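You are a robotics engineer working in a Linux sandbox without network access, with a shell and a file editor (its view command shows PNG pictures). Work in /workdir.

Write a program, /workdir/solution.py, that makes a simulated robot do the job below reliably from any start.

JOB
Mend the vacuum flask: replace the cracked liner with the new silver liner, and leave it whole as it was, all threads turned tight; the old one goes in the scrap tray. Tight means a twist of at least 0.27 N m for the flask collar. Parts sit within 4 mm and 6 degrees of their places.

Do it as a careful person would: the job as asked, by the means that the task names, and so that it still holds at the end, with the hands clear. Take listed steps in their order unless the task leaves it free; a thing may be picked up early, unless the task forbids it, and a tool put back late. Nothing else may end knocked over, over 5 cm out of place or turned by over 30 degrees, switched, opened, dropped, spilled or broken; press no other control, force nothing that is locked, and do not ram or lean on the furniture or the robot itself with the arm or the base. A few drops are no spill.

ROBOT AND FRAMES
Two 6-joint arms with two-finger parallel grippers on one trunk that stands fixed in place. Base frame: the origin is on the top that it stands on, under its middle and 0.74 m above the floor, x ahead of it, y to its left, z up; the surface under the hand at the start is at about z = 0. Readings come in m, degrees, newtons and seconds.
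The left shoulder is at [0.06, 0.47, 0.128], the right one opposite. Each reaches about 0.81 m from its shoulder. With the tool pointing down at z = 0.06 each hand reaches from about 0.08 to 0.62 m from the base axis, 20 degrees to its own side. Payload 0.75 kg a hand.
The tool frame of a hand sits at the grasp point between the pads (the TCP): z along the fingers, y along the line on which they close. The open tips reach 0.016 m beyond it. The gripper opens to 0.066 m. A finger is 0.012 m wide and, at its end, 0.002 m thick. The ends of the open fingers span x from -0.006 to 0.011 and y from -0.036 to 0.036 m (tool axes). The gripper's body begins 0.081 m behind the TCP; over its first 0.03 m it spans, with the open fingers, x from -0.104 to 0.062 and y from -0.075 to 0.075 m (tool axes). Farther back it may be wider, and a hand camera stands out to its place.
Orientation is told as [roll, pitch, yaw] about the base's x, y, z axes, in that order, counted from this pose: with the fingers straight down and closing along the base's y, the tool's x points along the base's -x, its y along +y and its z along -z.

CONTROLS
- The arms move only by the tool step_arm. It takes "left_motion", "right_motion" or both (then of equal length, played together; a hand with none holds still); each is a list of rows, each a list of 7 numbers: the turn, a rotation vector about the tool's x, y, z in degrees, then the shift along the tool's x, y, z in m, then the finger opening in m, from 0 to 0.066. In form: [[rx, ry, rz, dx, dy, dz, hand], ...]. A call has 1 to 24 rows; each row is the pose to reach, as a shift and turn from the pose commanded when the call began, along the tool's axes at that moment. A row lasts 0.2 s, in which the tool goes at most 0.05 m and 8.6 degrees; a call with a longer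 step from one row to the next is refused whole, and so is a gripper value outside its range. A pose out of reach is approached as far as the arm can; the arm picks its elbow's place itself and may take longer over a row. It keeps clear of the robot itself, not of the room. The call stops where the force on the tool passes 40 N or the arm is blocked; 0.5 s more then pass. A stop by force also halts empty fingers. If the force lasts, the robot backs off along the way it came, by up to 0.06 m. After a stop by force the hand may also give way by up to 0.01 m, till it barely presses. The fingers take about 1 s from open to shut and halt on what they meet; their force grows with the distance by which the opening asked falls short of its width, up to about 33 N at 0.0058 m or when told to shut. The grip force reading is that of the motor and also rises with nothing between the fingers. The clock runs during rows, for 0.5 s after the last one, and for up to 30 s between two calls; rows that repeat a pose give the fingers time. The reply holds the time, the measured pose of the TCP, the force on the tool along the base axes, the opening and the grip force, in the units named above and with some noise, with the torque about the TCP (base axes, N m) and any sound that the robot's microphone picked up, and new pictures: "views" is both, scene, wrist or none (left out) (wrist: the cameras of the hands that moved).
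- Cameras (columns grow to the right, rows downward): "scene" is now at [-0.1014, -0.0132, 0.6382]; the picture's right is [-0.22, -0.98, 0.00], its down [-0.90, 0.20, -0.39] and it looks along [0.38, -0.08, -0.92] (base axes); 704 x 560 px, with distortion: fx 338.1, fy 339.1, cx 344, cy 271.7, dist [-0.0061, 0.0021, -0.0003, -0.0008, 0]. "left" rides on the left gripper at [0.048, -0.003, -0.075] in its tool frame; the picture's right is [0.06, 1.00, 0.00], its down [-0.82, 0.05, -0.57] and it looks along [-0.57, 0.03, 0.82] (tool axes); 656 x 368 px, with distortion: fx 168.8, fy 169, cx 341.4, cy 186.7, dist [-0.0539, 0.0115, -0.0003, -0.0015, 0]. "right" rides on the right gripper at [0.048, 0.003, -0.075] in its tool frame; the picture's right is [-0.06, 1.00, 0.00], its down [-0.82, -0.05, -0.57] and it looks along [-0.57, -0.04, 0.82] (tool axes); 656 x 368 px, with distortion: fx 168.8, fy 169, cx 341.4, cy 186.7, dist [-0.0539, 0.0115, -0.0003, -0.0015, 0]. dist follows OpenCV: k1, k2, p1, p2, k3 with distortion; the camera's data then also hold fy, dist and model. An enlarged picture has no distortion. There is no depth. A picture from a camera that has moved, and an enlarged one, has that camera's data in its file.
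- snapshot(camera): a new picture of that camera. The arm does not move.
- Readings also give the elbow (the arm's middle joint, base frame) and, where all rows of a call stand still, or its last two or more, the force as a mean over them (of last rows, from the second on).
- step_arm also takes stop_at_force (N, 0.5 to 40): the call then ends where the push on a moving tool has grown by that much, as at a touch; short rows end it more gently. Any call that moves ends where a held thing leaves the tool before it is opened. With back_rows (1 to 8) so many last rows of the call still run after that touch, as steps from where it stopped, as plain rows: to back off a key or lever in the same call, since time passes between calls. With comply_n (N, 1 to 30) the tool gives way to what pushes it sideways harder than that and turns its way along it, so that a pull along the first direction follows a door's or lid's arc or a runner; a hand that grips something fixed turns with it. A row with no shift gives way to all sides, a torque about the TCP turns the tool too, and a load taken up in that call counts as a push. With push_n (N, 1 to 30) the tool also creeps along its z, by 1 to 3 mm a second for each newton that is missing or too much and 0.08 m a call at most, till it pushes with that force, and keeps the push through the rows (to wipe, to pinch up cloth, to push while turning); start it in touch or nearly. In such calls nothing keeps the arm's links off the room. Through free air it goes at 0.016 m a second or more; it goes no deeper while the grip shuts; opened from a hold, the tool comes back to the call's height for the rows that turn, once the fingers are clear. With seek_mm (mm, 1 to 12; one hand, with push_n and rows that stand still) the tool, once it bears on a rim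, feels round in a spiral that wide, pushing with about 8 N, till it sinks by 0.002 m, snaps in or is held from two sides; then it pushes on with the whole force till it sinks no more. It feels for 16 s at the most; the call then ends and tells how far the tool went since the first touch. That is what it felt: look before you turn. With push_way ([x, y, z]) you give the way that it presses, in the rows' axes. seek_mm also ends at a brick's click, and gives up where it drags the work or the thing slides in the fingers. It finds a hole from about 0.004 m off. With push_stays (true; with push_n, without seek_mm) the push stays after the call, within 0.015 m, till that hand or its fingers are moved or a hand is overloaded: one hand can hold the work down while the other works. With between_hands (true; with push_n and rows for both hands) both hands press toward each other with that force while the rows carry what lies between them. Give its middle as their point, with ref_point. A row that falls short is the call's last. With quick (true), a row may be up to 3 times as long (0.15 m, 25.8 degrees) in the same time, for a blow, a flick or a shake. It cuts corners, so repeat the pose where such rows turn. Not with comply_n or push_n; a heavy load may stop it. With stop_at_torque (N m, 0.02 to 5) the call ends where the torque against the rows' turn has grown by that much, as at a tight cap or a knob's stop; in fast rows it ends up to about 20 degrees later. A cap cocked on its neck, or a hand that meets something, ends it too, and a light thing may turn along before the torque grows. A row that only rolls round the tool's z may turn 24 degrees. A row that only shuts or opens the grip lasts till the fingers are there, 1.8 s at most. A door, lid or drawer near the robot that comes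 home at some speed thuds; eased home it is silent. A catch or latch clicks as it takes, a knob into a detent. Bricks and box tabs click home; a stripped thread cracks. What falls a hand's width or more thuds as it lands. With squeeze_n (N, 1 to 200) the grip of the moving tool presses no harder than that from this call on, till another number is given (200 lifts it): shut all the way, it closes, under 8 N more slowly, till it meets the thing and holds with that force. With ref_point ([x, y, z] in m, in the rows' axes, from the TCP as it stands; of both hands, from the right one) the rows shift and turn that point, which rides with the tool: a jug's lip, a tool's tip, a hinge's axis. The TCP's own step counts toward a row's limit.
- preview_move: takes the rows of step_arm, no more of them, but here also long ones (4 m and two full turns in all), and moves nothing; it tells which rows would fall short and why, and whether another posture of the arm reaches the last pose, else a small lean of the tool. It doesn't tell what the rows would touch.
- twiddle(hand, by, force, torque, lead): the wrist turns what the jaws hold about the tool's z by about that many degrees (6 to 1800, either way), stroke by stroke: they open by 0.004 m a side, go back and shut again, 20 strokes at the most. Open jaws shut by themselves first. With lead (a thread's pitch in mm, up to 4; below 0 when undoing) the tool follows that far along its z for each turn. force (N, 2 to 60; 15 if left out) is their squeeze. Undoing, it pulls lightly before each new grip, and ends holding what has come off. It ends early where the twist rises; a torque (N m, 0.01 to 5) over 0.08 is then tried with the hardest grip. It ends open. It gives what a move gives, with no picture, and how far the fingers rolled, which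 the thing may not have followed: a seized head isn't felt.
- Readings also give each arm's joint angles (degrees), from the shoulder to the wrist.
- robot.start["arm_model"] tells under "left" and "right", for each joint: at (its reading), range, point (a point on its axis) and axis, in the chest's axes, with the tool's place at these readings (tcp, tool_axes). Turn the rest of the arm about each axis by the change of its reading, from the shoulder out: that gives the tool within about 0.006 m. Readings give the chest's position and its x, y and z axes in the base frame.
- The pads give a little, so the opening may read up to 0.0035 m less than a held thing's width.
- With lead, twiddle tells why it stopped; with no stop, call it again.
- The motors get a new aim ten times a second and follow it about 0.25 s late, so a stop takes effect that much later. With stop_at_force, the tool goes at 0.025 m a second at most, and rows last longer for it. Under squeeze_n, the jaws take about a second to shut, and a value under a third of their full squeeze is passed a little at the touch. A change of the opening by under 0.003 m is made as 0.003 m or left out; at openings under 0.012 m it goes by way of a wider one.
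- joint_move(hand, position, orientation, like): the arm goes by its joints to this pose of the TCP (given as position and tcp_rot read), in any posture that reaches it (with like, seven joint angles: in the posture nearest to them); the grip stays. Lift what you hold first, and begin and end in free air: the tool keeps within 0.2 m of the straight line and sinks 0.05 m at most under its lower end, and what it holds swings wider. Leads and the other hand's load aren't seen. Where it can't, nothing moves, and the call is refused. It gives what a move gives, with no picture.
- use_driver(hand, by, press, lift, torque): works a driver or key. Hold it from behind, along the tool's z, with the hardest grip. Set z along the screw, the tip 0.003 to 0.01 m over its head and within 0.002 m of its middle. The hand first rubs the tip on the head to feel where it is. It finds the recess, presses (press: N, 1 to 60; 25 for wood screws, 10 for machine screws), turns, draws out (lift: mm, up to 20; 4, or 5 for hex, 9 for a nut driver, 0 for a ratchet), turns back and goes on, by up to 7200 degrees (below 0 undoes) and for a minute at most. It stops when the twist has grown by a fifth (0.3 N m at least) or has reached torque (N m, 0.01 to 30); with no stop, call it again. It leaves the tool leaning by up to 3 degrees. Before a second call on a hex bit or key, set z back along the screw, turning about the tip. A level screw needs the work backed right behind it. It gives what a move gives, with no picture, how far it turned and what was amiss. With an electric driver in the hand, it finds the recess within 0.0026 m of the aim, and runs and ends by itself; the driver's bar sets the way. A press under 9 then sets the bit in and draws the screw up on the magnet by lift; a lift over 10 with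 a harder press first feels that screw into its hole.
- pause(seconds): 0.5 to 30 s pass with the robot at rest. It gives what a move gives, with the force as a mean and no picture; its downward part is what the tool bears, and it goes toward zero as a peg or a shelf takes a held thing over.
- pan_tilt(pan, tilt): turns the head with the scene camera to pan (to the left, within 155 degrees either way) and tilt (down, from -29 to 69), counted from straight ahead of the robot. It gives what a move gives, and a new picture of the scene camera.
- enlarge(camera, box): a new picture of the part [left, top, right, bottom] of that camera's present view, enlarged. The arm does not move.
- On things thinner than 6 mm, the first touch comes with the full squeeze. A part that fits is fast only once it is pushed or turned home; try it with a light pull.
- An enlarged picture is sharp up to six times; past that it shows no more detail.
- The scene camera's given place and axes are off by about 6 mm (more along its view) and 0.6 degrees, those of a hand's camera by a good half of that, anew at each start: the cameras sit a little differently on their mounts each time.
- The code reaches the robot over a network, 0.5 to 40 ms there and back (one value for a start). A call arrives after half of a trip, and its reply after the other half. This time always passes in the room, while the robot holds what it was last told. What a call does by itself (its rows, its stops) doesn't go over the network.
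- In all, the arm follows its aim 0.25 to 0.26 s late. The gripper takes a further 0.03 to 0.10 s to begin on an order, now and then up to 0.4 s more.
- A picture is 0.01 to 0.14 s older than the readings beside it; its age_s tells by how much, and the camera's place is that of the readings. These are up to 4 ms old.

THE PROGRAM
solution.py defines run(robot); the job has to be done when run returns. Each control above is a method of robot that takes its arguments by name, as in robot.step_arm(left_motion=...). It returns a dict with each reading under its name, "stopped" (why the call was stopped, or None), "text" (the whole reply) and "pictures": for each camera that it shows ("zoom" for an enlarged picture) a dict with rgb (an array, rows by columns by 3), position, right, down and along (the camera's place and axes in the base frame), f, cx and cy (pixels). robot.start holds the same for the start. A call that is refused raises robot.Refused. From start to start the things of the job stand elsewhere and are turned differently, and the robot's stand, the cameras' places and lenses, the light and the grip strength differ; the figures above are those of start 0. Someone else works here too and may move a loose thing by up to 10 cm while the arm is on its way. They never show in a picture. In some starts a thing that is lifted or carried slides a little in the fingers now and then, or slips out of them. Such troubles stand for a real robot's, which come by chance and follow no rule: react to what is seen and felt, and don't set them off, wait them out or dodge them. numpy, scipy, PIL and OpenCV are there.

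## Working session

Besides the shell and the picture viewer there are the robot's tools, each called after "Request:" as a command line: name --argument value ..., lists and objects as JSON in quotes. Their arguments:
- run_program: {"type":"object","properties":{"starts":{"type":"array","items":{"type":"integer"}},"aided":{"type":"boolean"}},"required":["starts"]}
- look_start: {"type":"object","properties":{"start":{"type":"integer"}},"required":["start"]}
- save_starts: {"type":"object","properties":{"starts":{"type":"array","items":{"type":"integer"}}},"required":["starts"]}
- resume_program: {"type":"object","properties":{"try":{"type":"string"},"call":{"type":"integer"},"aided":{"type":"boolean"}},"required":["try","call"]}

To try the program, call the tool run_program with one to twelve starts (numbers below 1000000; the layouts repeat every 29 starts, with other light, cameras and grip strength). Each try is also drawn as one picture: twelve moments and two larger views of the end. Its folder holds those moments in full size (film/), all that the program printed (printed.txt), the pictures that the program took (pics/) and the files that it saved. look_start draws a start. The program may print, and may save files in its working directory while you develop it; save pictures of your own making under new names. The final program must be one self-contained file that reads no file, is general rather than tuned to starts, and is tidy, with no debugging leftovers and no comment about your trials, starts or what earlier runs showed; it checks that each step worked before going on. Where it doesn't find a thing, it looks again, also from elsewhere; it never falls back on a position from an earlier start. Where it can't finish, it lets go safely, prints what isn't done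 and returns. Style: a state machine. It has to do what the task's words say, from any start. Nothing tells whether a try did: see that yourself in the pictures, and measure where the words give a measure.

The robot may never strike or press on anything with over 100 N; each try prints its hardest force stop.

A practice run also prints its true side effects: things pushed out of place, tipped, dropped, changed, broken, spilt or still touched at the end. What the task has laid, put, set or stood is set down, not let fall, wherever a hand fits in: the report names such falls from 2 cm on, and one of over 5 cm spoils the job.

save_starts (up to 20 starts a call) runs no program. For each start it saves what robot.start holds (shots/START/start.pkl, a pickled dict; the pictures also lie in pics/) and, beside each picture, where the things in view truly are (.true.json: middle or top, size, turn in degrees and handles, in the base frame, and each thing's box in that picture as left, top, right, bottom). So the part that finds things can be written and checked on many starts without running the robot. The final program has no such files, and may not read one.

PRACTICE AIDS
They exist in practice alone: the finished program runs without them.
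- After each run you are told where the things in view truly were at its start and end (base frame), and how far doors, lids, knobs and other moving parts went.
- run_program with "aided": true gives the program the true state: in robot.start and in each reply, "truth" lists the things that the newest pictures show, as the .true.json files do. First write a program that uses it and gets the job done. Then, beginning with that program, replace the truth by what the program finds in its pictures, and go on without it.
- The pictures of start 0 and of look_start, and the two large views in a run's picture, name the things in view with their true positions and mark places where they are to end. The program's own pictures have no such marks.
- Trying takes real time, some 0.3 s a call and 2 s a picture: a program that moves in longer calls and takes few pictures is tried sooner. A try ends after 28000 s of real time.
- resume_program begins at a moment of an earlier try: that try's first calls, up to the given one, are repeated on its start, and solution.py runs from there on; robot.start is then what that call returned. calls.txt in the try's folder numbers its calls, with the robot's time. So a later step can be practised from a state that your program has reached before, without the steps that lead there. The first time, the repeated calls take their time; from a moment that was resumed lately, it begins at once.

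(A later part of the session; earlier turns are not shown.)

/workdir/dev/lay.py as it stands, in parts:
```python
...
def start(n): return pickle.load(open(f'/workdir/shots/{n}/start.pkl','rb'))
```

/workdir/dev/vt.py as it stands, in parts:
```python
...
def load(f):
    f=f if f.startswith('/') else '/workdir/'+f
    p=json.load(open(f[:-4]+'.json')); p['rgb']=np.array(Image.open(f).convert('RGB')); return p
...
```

```bash
cd /workdir && cp -r src dev/src_v1 && python3 - <<'E'
import pickle
st=pickle.load(open('/workdir/shots/0/start.pkl','rb'))
m=st['arm_model']['right']
print([ (j['range']) for j in (m['joints'] if 'joints' in m else m)] if not isinstance(m,dict) or 'joints' in m else m)
E
grep -h -i -E "snap|torque|Mz" runs/02[1-4]_start0/printed.txt | cut -c1-170 | tail -42
```

```text
{'at': [13.41, -8.46, 0.0, 86.16, -0.04, 102.7, 13.28], 'range': [[-175.0, 175.0], [-104.0, 70.0], [0.0, 0.0], [2.0, 178.0], [-175.0, 175.0], [-105.0, 126.0], [-175.0, 175.0]], 'point': [[0.06, -0.47, -0.048], [0.06, -0.47, 0.0], [0.06, -0.47, 0.0], [0.0743, -0.4666, 0.3055], [0.2644, -0.4213, 0.3482], [0.3595, -0.3986, 0.3695], [0.3588, -0.3988, 0.2647]], 'axis': [[0.0, 0.0, 1.0], [-0.2319, 0.9727, 0.0], [0.0, 0.0, 0.0], [-0.2319, 0.9727, 0.0], [0.9504, 0.2266, 0.2132], [-0.2317, 0.9728, -0.0006], [-0.0065, -0.0022, -1.0]], 'slides': [False, False, False, False, False, False, False], 'tcp': [0.3582, -0.3991, 0.1697], 'tool_axes': [[-1.0, -0.0013, 0.0057], [-0.0013, 1.0, -0.0022], [-0.0057, -0.0022, -1.0]]}
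[30]  t=432.8 p=[0.1462, -0.084, 0.1953] r=[0.5, 0.7, -55.2] F=[1.0, 1.1, 0.8] M=[0.02, 0.1, -0.37] gap=0.0479 gf=32.9 stop=stopped in row 7 (right hand): the torque grew
   >> stopped in row 7 (right hand): the torque grew by the amount asked; the commanded pose is now the measured one
```

```bash
cd /workdir && ls runs | tr '\n' ' '; for r in runs/02[0-4]_start0; do echo == $r; grep -E "^\[|heard" $r/printed.txt | cut -c1-140 | tail -14; done | head -80
```

```text
002_start1 003_start0 004_start0 005_start0 006_start0 007_start0 008_start0 009_start0 010_start0 011_start0 012_start0 013_start0 014_start0 015_start0 016_start0 017_start0 017_start12 017_start9 018_start0 018_start12 018_start9 019_start0 020_start0 021_start0 022_start0 023_start0 024_start0 025_start0 026_start0 027_start1 027_start12 027_start16 027_start17 027_start2 027_start8 028_start0 028_start9 029_start1 029_start13 030_start1 031_start1 031_start2 031_start3 033_start11 033_start4 033_start9 == runs/020_start0
[1]  t=356.0 p=[0.1471, -0.0823, 0.2019] r=[-0.3, 0.2, 0.0] F=[0.9, 8.5, 3.5] M=[-0.25, 0.05, -0.02] gap=0.0496 gf=2.4 stop=None
[4]  t=357.6 p=[0.1473, -0.0823, 0.1932] r=[-0.1, 0.1, -0.1] F=[1.4, 7.7, 3.0] M=[-0.23, 0.04, 0.01] gap=0.0502 gf=7.0 stop=None
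[6]  t=359.2 p=[0.1471, -0.0826, 0.185] r=[0.1, 0.1, -0.1] F=[3.0, 7.1, 3.3] M=[-0.24, 0.05, 0.03] gap=0.0502 gf=7.7 stop=None
[8]  t=360.8 p=[0.1471, -0.0833, 0.176] r=[0.2, 0.1, -0.1] F=[1.2, 6.5, 3.2] M=[-0.22, 0.03, 0.0] gap=0.0502 gf=7.2 stop=None
[18]  t=372.4 p=[0.3809, -0.4718, 0.0648] r=[-0.1, 0.0, 0.1] F=[-0.4, 0.1, 2.7] M=[-0.01, 0.03, 0.01] gap=0.066 gf=0.1 stop=None
[19] collar gripped t=374.1 p=[0.3807, -0.4718, 0.0644] r=[-0.1, 0.1, 0.0] F=[-2.8, 0.7, 3.1] M=[0.08, -0.29, 0.02] gap=0.0488 gf=32.9 stop=
[27]  t=384.1 p=[0.1475, -0.0834, 0.261] r=[-0.2, -0.1, -0.4] F=[1.8, 8.9, 2.7] M=[0.13, 0.03, 0.03] gap=0.0488 gf=32.6 stop=None
== runs/021_start0
[1]  t=387.3 p=[0.1472, -0.0853, 0.2317] r=[-0.3, -0.1, -0.4] F=[2.3, 8.7, 4.1] M=[-0.26, 0.05, 0.01] gap=0.0482 gf=31.8 stop=None
[4]  t=389.7 p=[0.1472, -0.0839, 0.2091] r=[0.2, -0.1, -0.3] F=[2.1, 8.8, 2.8] M=[-0.23, 0.04, 0.0] gap=0.0482 gf=31.2 stop=None
[6]  t=391.9 p=[0.1477, -0.0851, 0.1978] r=[0.3, -0.2, -0.4] F=[1.9, 9.7, 7.1] M=[-0.64, 0.15, 0.01] gap=0.0482 gf=31.1 stop=None
[77.2, 6.7, 0.0, 87.4, -0.1, 85.5, 77.5] ["right joints allow a turn about the tool's z of: [90.0, -250.0]"]
[8]  t=393.5 p=[0.1469, -0.0849, 0.197] r=[0.6, 0.3, -49.7] F=[1.1, 6.8, 4.9] M=[-0.56, 0.46, 0.07] gap=0.0482 gf=31.2 stop=None
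[10]  t=395.2 p=[0.1475, -0.0849, 0.1966] r=[0.0, 0.7, -95.9] F=[1.4, 6.2, 4.6] M=[-0.34, 0.17, 0.24] gap=0.0482 gf=30.6 stop=None
[12]  t=396.0 p=[0.1475, -0.0849, 0.1965] r=[0.0, 0.7, -95.9] F=[1.3, 7.4, 6.1] M=[-0.28, 0.24, 0.26] gap=0.0482 gf=30.8 stop=None
[77.1, 6.5, 0.0, 87.9, 0.1, 84.8, 173.0] ["right joints allow a turn about the tool's z of: [0.0, -350.0]"]
== runs/022_start0
[2] open t=399.6 p=[0.1491, -0.0856, 0.1966] r=[-0.1, 0.7, -96.2] F=[0.6, 1.4, -1.5] M=[0.2, -0.04, 0.16] gap=0.066 gf=0.0 stop=None
[5] back t=403.7 p=[0.1493, -0.0866, 0.1987] r=[-0.3, 0.3, -124.3] F=[0.1, 1.0, 0.9] M=[-0.21, 0.1, 0.01] gap=0.066 gf=0.0 stop=None
[8] shut t=405.9 p=[0.1482, -0.0861, 0.199] r=[-0.3, 0.4, -123.7] F=[-0.1, -5.1, 0.5] M=[-0.07, 0.0, -0.03] gap=0.048 gf=33.0 stop=None
[9]  t=408.2 p=[0.1471, -0.086, 0.1989] r=[-0.4, -0.1, 155.1] F=[0.4, -4.4, 0.4] M=[-0.42, 0.22, 0.04] gap=0.0479 gf=32.6 stop=None
[11]  t=410.6 p=[0.146, -0.0857, 0.1986] r=[0.3, -0.3, 73.3] F=[-0.9, -3.9, 0.4] M=[-0.19, 0.27, 0.1] gap=0.0479 gf=32.5 stop=None
[13]  t=413.0 p=[0.148, -0.0864, 0.1974] r=[0.3, 0.0, -9.1] F=[1.5, 2.3, 4.1] M=[-0.86, 0.24, 0.08] gap=0.0478 gf=32.0 stop=None
[15]  t=415.4 p=[0.1465, -0.0855, 0.1969] r=[-0.1, 0.4, -90.9] F=[0.3, -1.2, 1.3] M=[-0.53, 0.35, 0.09] gap=0.0479 gf=32.1 stop=None
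[18] open t=417.1 p=[0.147, -0.0845, 0.1996] r=[-0.1, 0.6, -91.3] F=[-1.4, -6.2, -5.0] M=[0.24, -0.04, 0.04] gap=0.0659 gf=0.0 stop=None
[20] back t=421.1 p=[0.1474, -0.0849, 0.2] r=[-0.2, 0.6, -117.3] F=[0.6, 0.6, -0.3] M=[-0.12, 0.08, -0.01] gap=0.0659 gf=0.1 stop=None
[23] shut t=423.5 p=[0.149, -0.0826, 0.1984] r=[-0.2, 1.3, -116.7] F=[2.1, 6.3, 9.6] M=[-0.31, 0.23, 0.03] gap=0.0479 gf=32.8 stop=None
[24]  t=425.9 p=[0.1502, -0.0853, 0.1968] r=[-0.8, 0.3, 161.9] F=[1.8, 0.4, 7.9] M=[-0.86, 0.26, 0.07] gap=0.0479 gf=33.2 stop=None
[26]  t=428.3 p=[0.1486, -0.0848, 0.196] r=[-0.1, -0.8, 79.9] F=[1.1, 1.0, 7.6] M=[-0.4, 0.25, 0.06] gap=0.048 gf=32.9 stop=None
[28]  t=430.6 p=[0.1475, -0.0843, 0.1954] r=[0.8, -0.2, -1.9] F=[1.2, 2.9, 8.1] M=[-0.99, 0.01, 0.1] gap=0.0478 gf=33.1 stop=None
[30]  t=432.8 p=[0.1462, -0.084, 0.1953] r=[0.5, 0.7, -55.2] F=[1.0, 1.1, 0.8] M=[0.02, 0.1, -0.37] gap=0.0479 gf=32.9 stop=stopped in row 7
== runs/023_start0
[1]  t=435.4 p=[0.1456, -0.0838, 0.1951] r=[0.5, 0.7, -56.7] F=[-0.2, 0.6, 1.4] M=[-0.02, 0.06, 0.41] gap=0.0479 gf=32.8 stop=None
[1]  t=435.4 p=[0.1466, -0.0073, 0.0841] r=[3.1, -59.7, -84.2] F=[2.1, -0.1, -1.2] M=[-0.07, -0.02, -0.23] gap=0.0097 gf=33.1 stop=None
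[4]  t=437.1 p=[0.1428, -0.0838, 0.195] r=[0.1, 0.8, -61.1] F=[-1.0, 1.3, 0.4] M=[-0.01, 0.11, 0.5] gap=0.0479 gf=32.7 stop=None
[4]  t=437.1 p=[0.1484, -0.0067, 0.0843] r=[3.2, -59.7, -84.2] F=[2.4, -0.6, -1.1] M=[-0.11, 0.01, -0.28] gap=0.0098 gf=33.1 stop=None
[6]  t=438.6 p=[0.142, -0.0835, 0.1952] r=[-0.2, 1.0, -65.9] F=[-2.3, -1.1, -0.1] M=[-0.34, 0.33, 0.64] gap=0.0479 gf=32.7 stop=None
[6]  t=438.6 p=[0.1489, -0.0067, 0.0844] r=[3.3, -59.7, -84.1] F=[3.5, -0.3, -0.1] M=[0.0, 0.01, -0.26] gap=0.0098 gf=33.2 stop=None
[8]  t=440.2 p=[0.1403, -0.0834, 0.1951] r=[-0.3, 0.9, -70.2] F=[-3.0, 0.1, 2.9] M=[-0.45, 0.35, 0.79] gap=0.0479 gf=33.1 stop=None
[8]  t=440.2 p=[0.151, -0.0064, 0.084] r=[3.3, -59.7, -83.9] F=[3.9, 0.7, -1.4] M=[-0.15, -0.06, -0.33] gap=0.0098 gf=32.9 stop=None
[10]  t=441.8 p=[0.1388, -0.0827, 0.1952] r=[-0.5, 1.1, -74.3] F=[-4.3, -1.1, 0.1] M=[0.01, 0.23, 0.97] gap=0.048 gf=32.8 stop=None
[10]  t=441.8 p=[0.1524, -0.0061, 0.084] r=[3.4, -59.7, -83.8] F=[5.1, -0.2, -0.5] M=[-0.05, -0.01, -0.37] gap=0.0098 gf=33.0 stop=None
[12]  t=443.4 p=[0.1357, -0.0821, 0.1953] r=[-0.7, 1.1, -78.7] F=[-5.5, -1.0, 0.2] M=[0.02, 0.37, 1.05] gap=0.0481 gf=32.8 stop=None
[12]  t=443.4 p=[0.153, -0.006, 0.0842] r=[3.6, -59.7, -84.0] F=[6.3, -0.2, 1.3] M=[0.08, -0.05, -0.37] gap=0.01 gf=33.1 stop=None
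[14]  t=445.0 p=[0.1352, -0.0816, 0.1955] r=[-0.8, 1.1, -83.7] F=[-5.1, 2.0, 0.8] M=[-0.24, 0.32, 1.0] gap=0.0486 gf=32.9 stop=None
[14]  t=445.0 p=[0.1538, -0.0065, 0.0851] r=[3.4, -59.9, -83.7] F=[7.8, -3.3, 0.4] M=[0.31, -0.07, -0.31] gap=0.01 gf=32.9 stop=None
== runs/024_start0
[1]  t=440.7 p=[0.1447, -0.0838, 0.195] r=[0.0, 1.0, -62.2] F=[-0.3, 3.5, 3.8] M=[-0.3, 0.37, -0.34] gap=0.0479 gf=32.8 stop=None
[2]  t=441.8 p=[0.1469, -0.0071, 0.0843] r=[2.5, -59.7, -83.5] F=[0.2, 0.0, -0.6] M=[-0.14, 0.0, -0.01] gap=0.0097 gf=33.1 stop=None
[12] cork t=454.3 p=[0.2725, -0.5723, 0.0361] r=[-0.1, 0.0, -0.3] F=[2.3, -1.6, 4.5] M=[0.09, 0.24, 0.05] gap=0.0328 gf=33.3 stop=None
[20]  t=464.7 p=[0.1432, -0.0829, 0.2346] r=[-0.1, 0.4, -0.2] F=[1.4, 9.3, 3.2] M=[-0.23, 0.0, -0.04] gap=0.0328 gf=32.9 stop=None
[25]  t=467.4 p=[0.1398, -0.0847, 0.2291] r=[-0.1, 0.4, -0.1] F=[2.9, 9.8, 3.9] M=[-0.25, 0.08, 0.01] gap=0.0328 gf=33.6 stop=None
[27]  t=468.6 p=[0.1398, -0.0845, 0.2243] r=[-0.1, 0.4, -0.1] F=[2.3, 8.9, 3.7] M=[-0.2, 0.08, 0.04] gap=0.0328 gf=33.1 stop=None
[29]  t=469.8 p=[0.1395, -0.0844, 0.2178] r=[-0.1, 0.4, -0.1] F=[2.9, 8.5, 3.4] M=[-0.21, 0.02, 0.0] gap=0.0328 gf=33.2 stop=None
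[31]  t=471.0 p=[0.1393, -0.0848, 0.212] r=[-0.1, 0.4, -0.1] F=[2.3, 8.9, 3.2] M=[-0.22, 0.05, -0.01] gap=0.0328 gf=33.2 stop=None
[33]  t=472.2 p=[0.1393, -0.0845, 0.2105] r=[0.7, 0.2, -0.1] F=[1.7, 8.2, 8.6] M=[-0.26, 0.11, 0.0] gap=0.0328 gf=32.8 stop=None
[35]  t=473.6 p=[0.1391, -0.0853, 0.2098] r=[1.6, 0.0, -0.1] F=[2.0, 6.5, 13.7] M=[-0.3, 0.11, 0.01] gap=0.0328 gf=33.1 stop=None
[37]  t=474.9 p=[0.1391, -0.0857, 0.2094] r=[2.3, -0.2, -0.1] F=[2.4, 7.7, 16.5] M=[-0.37, 0.06, 0.03] gap=0.0326 gf=33.5 stop=None
```

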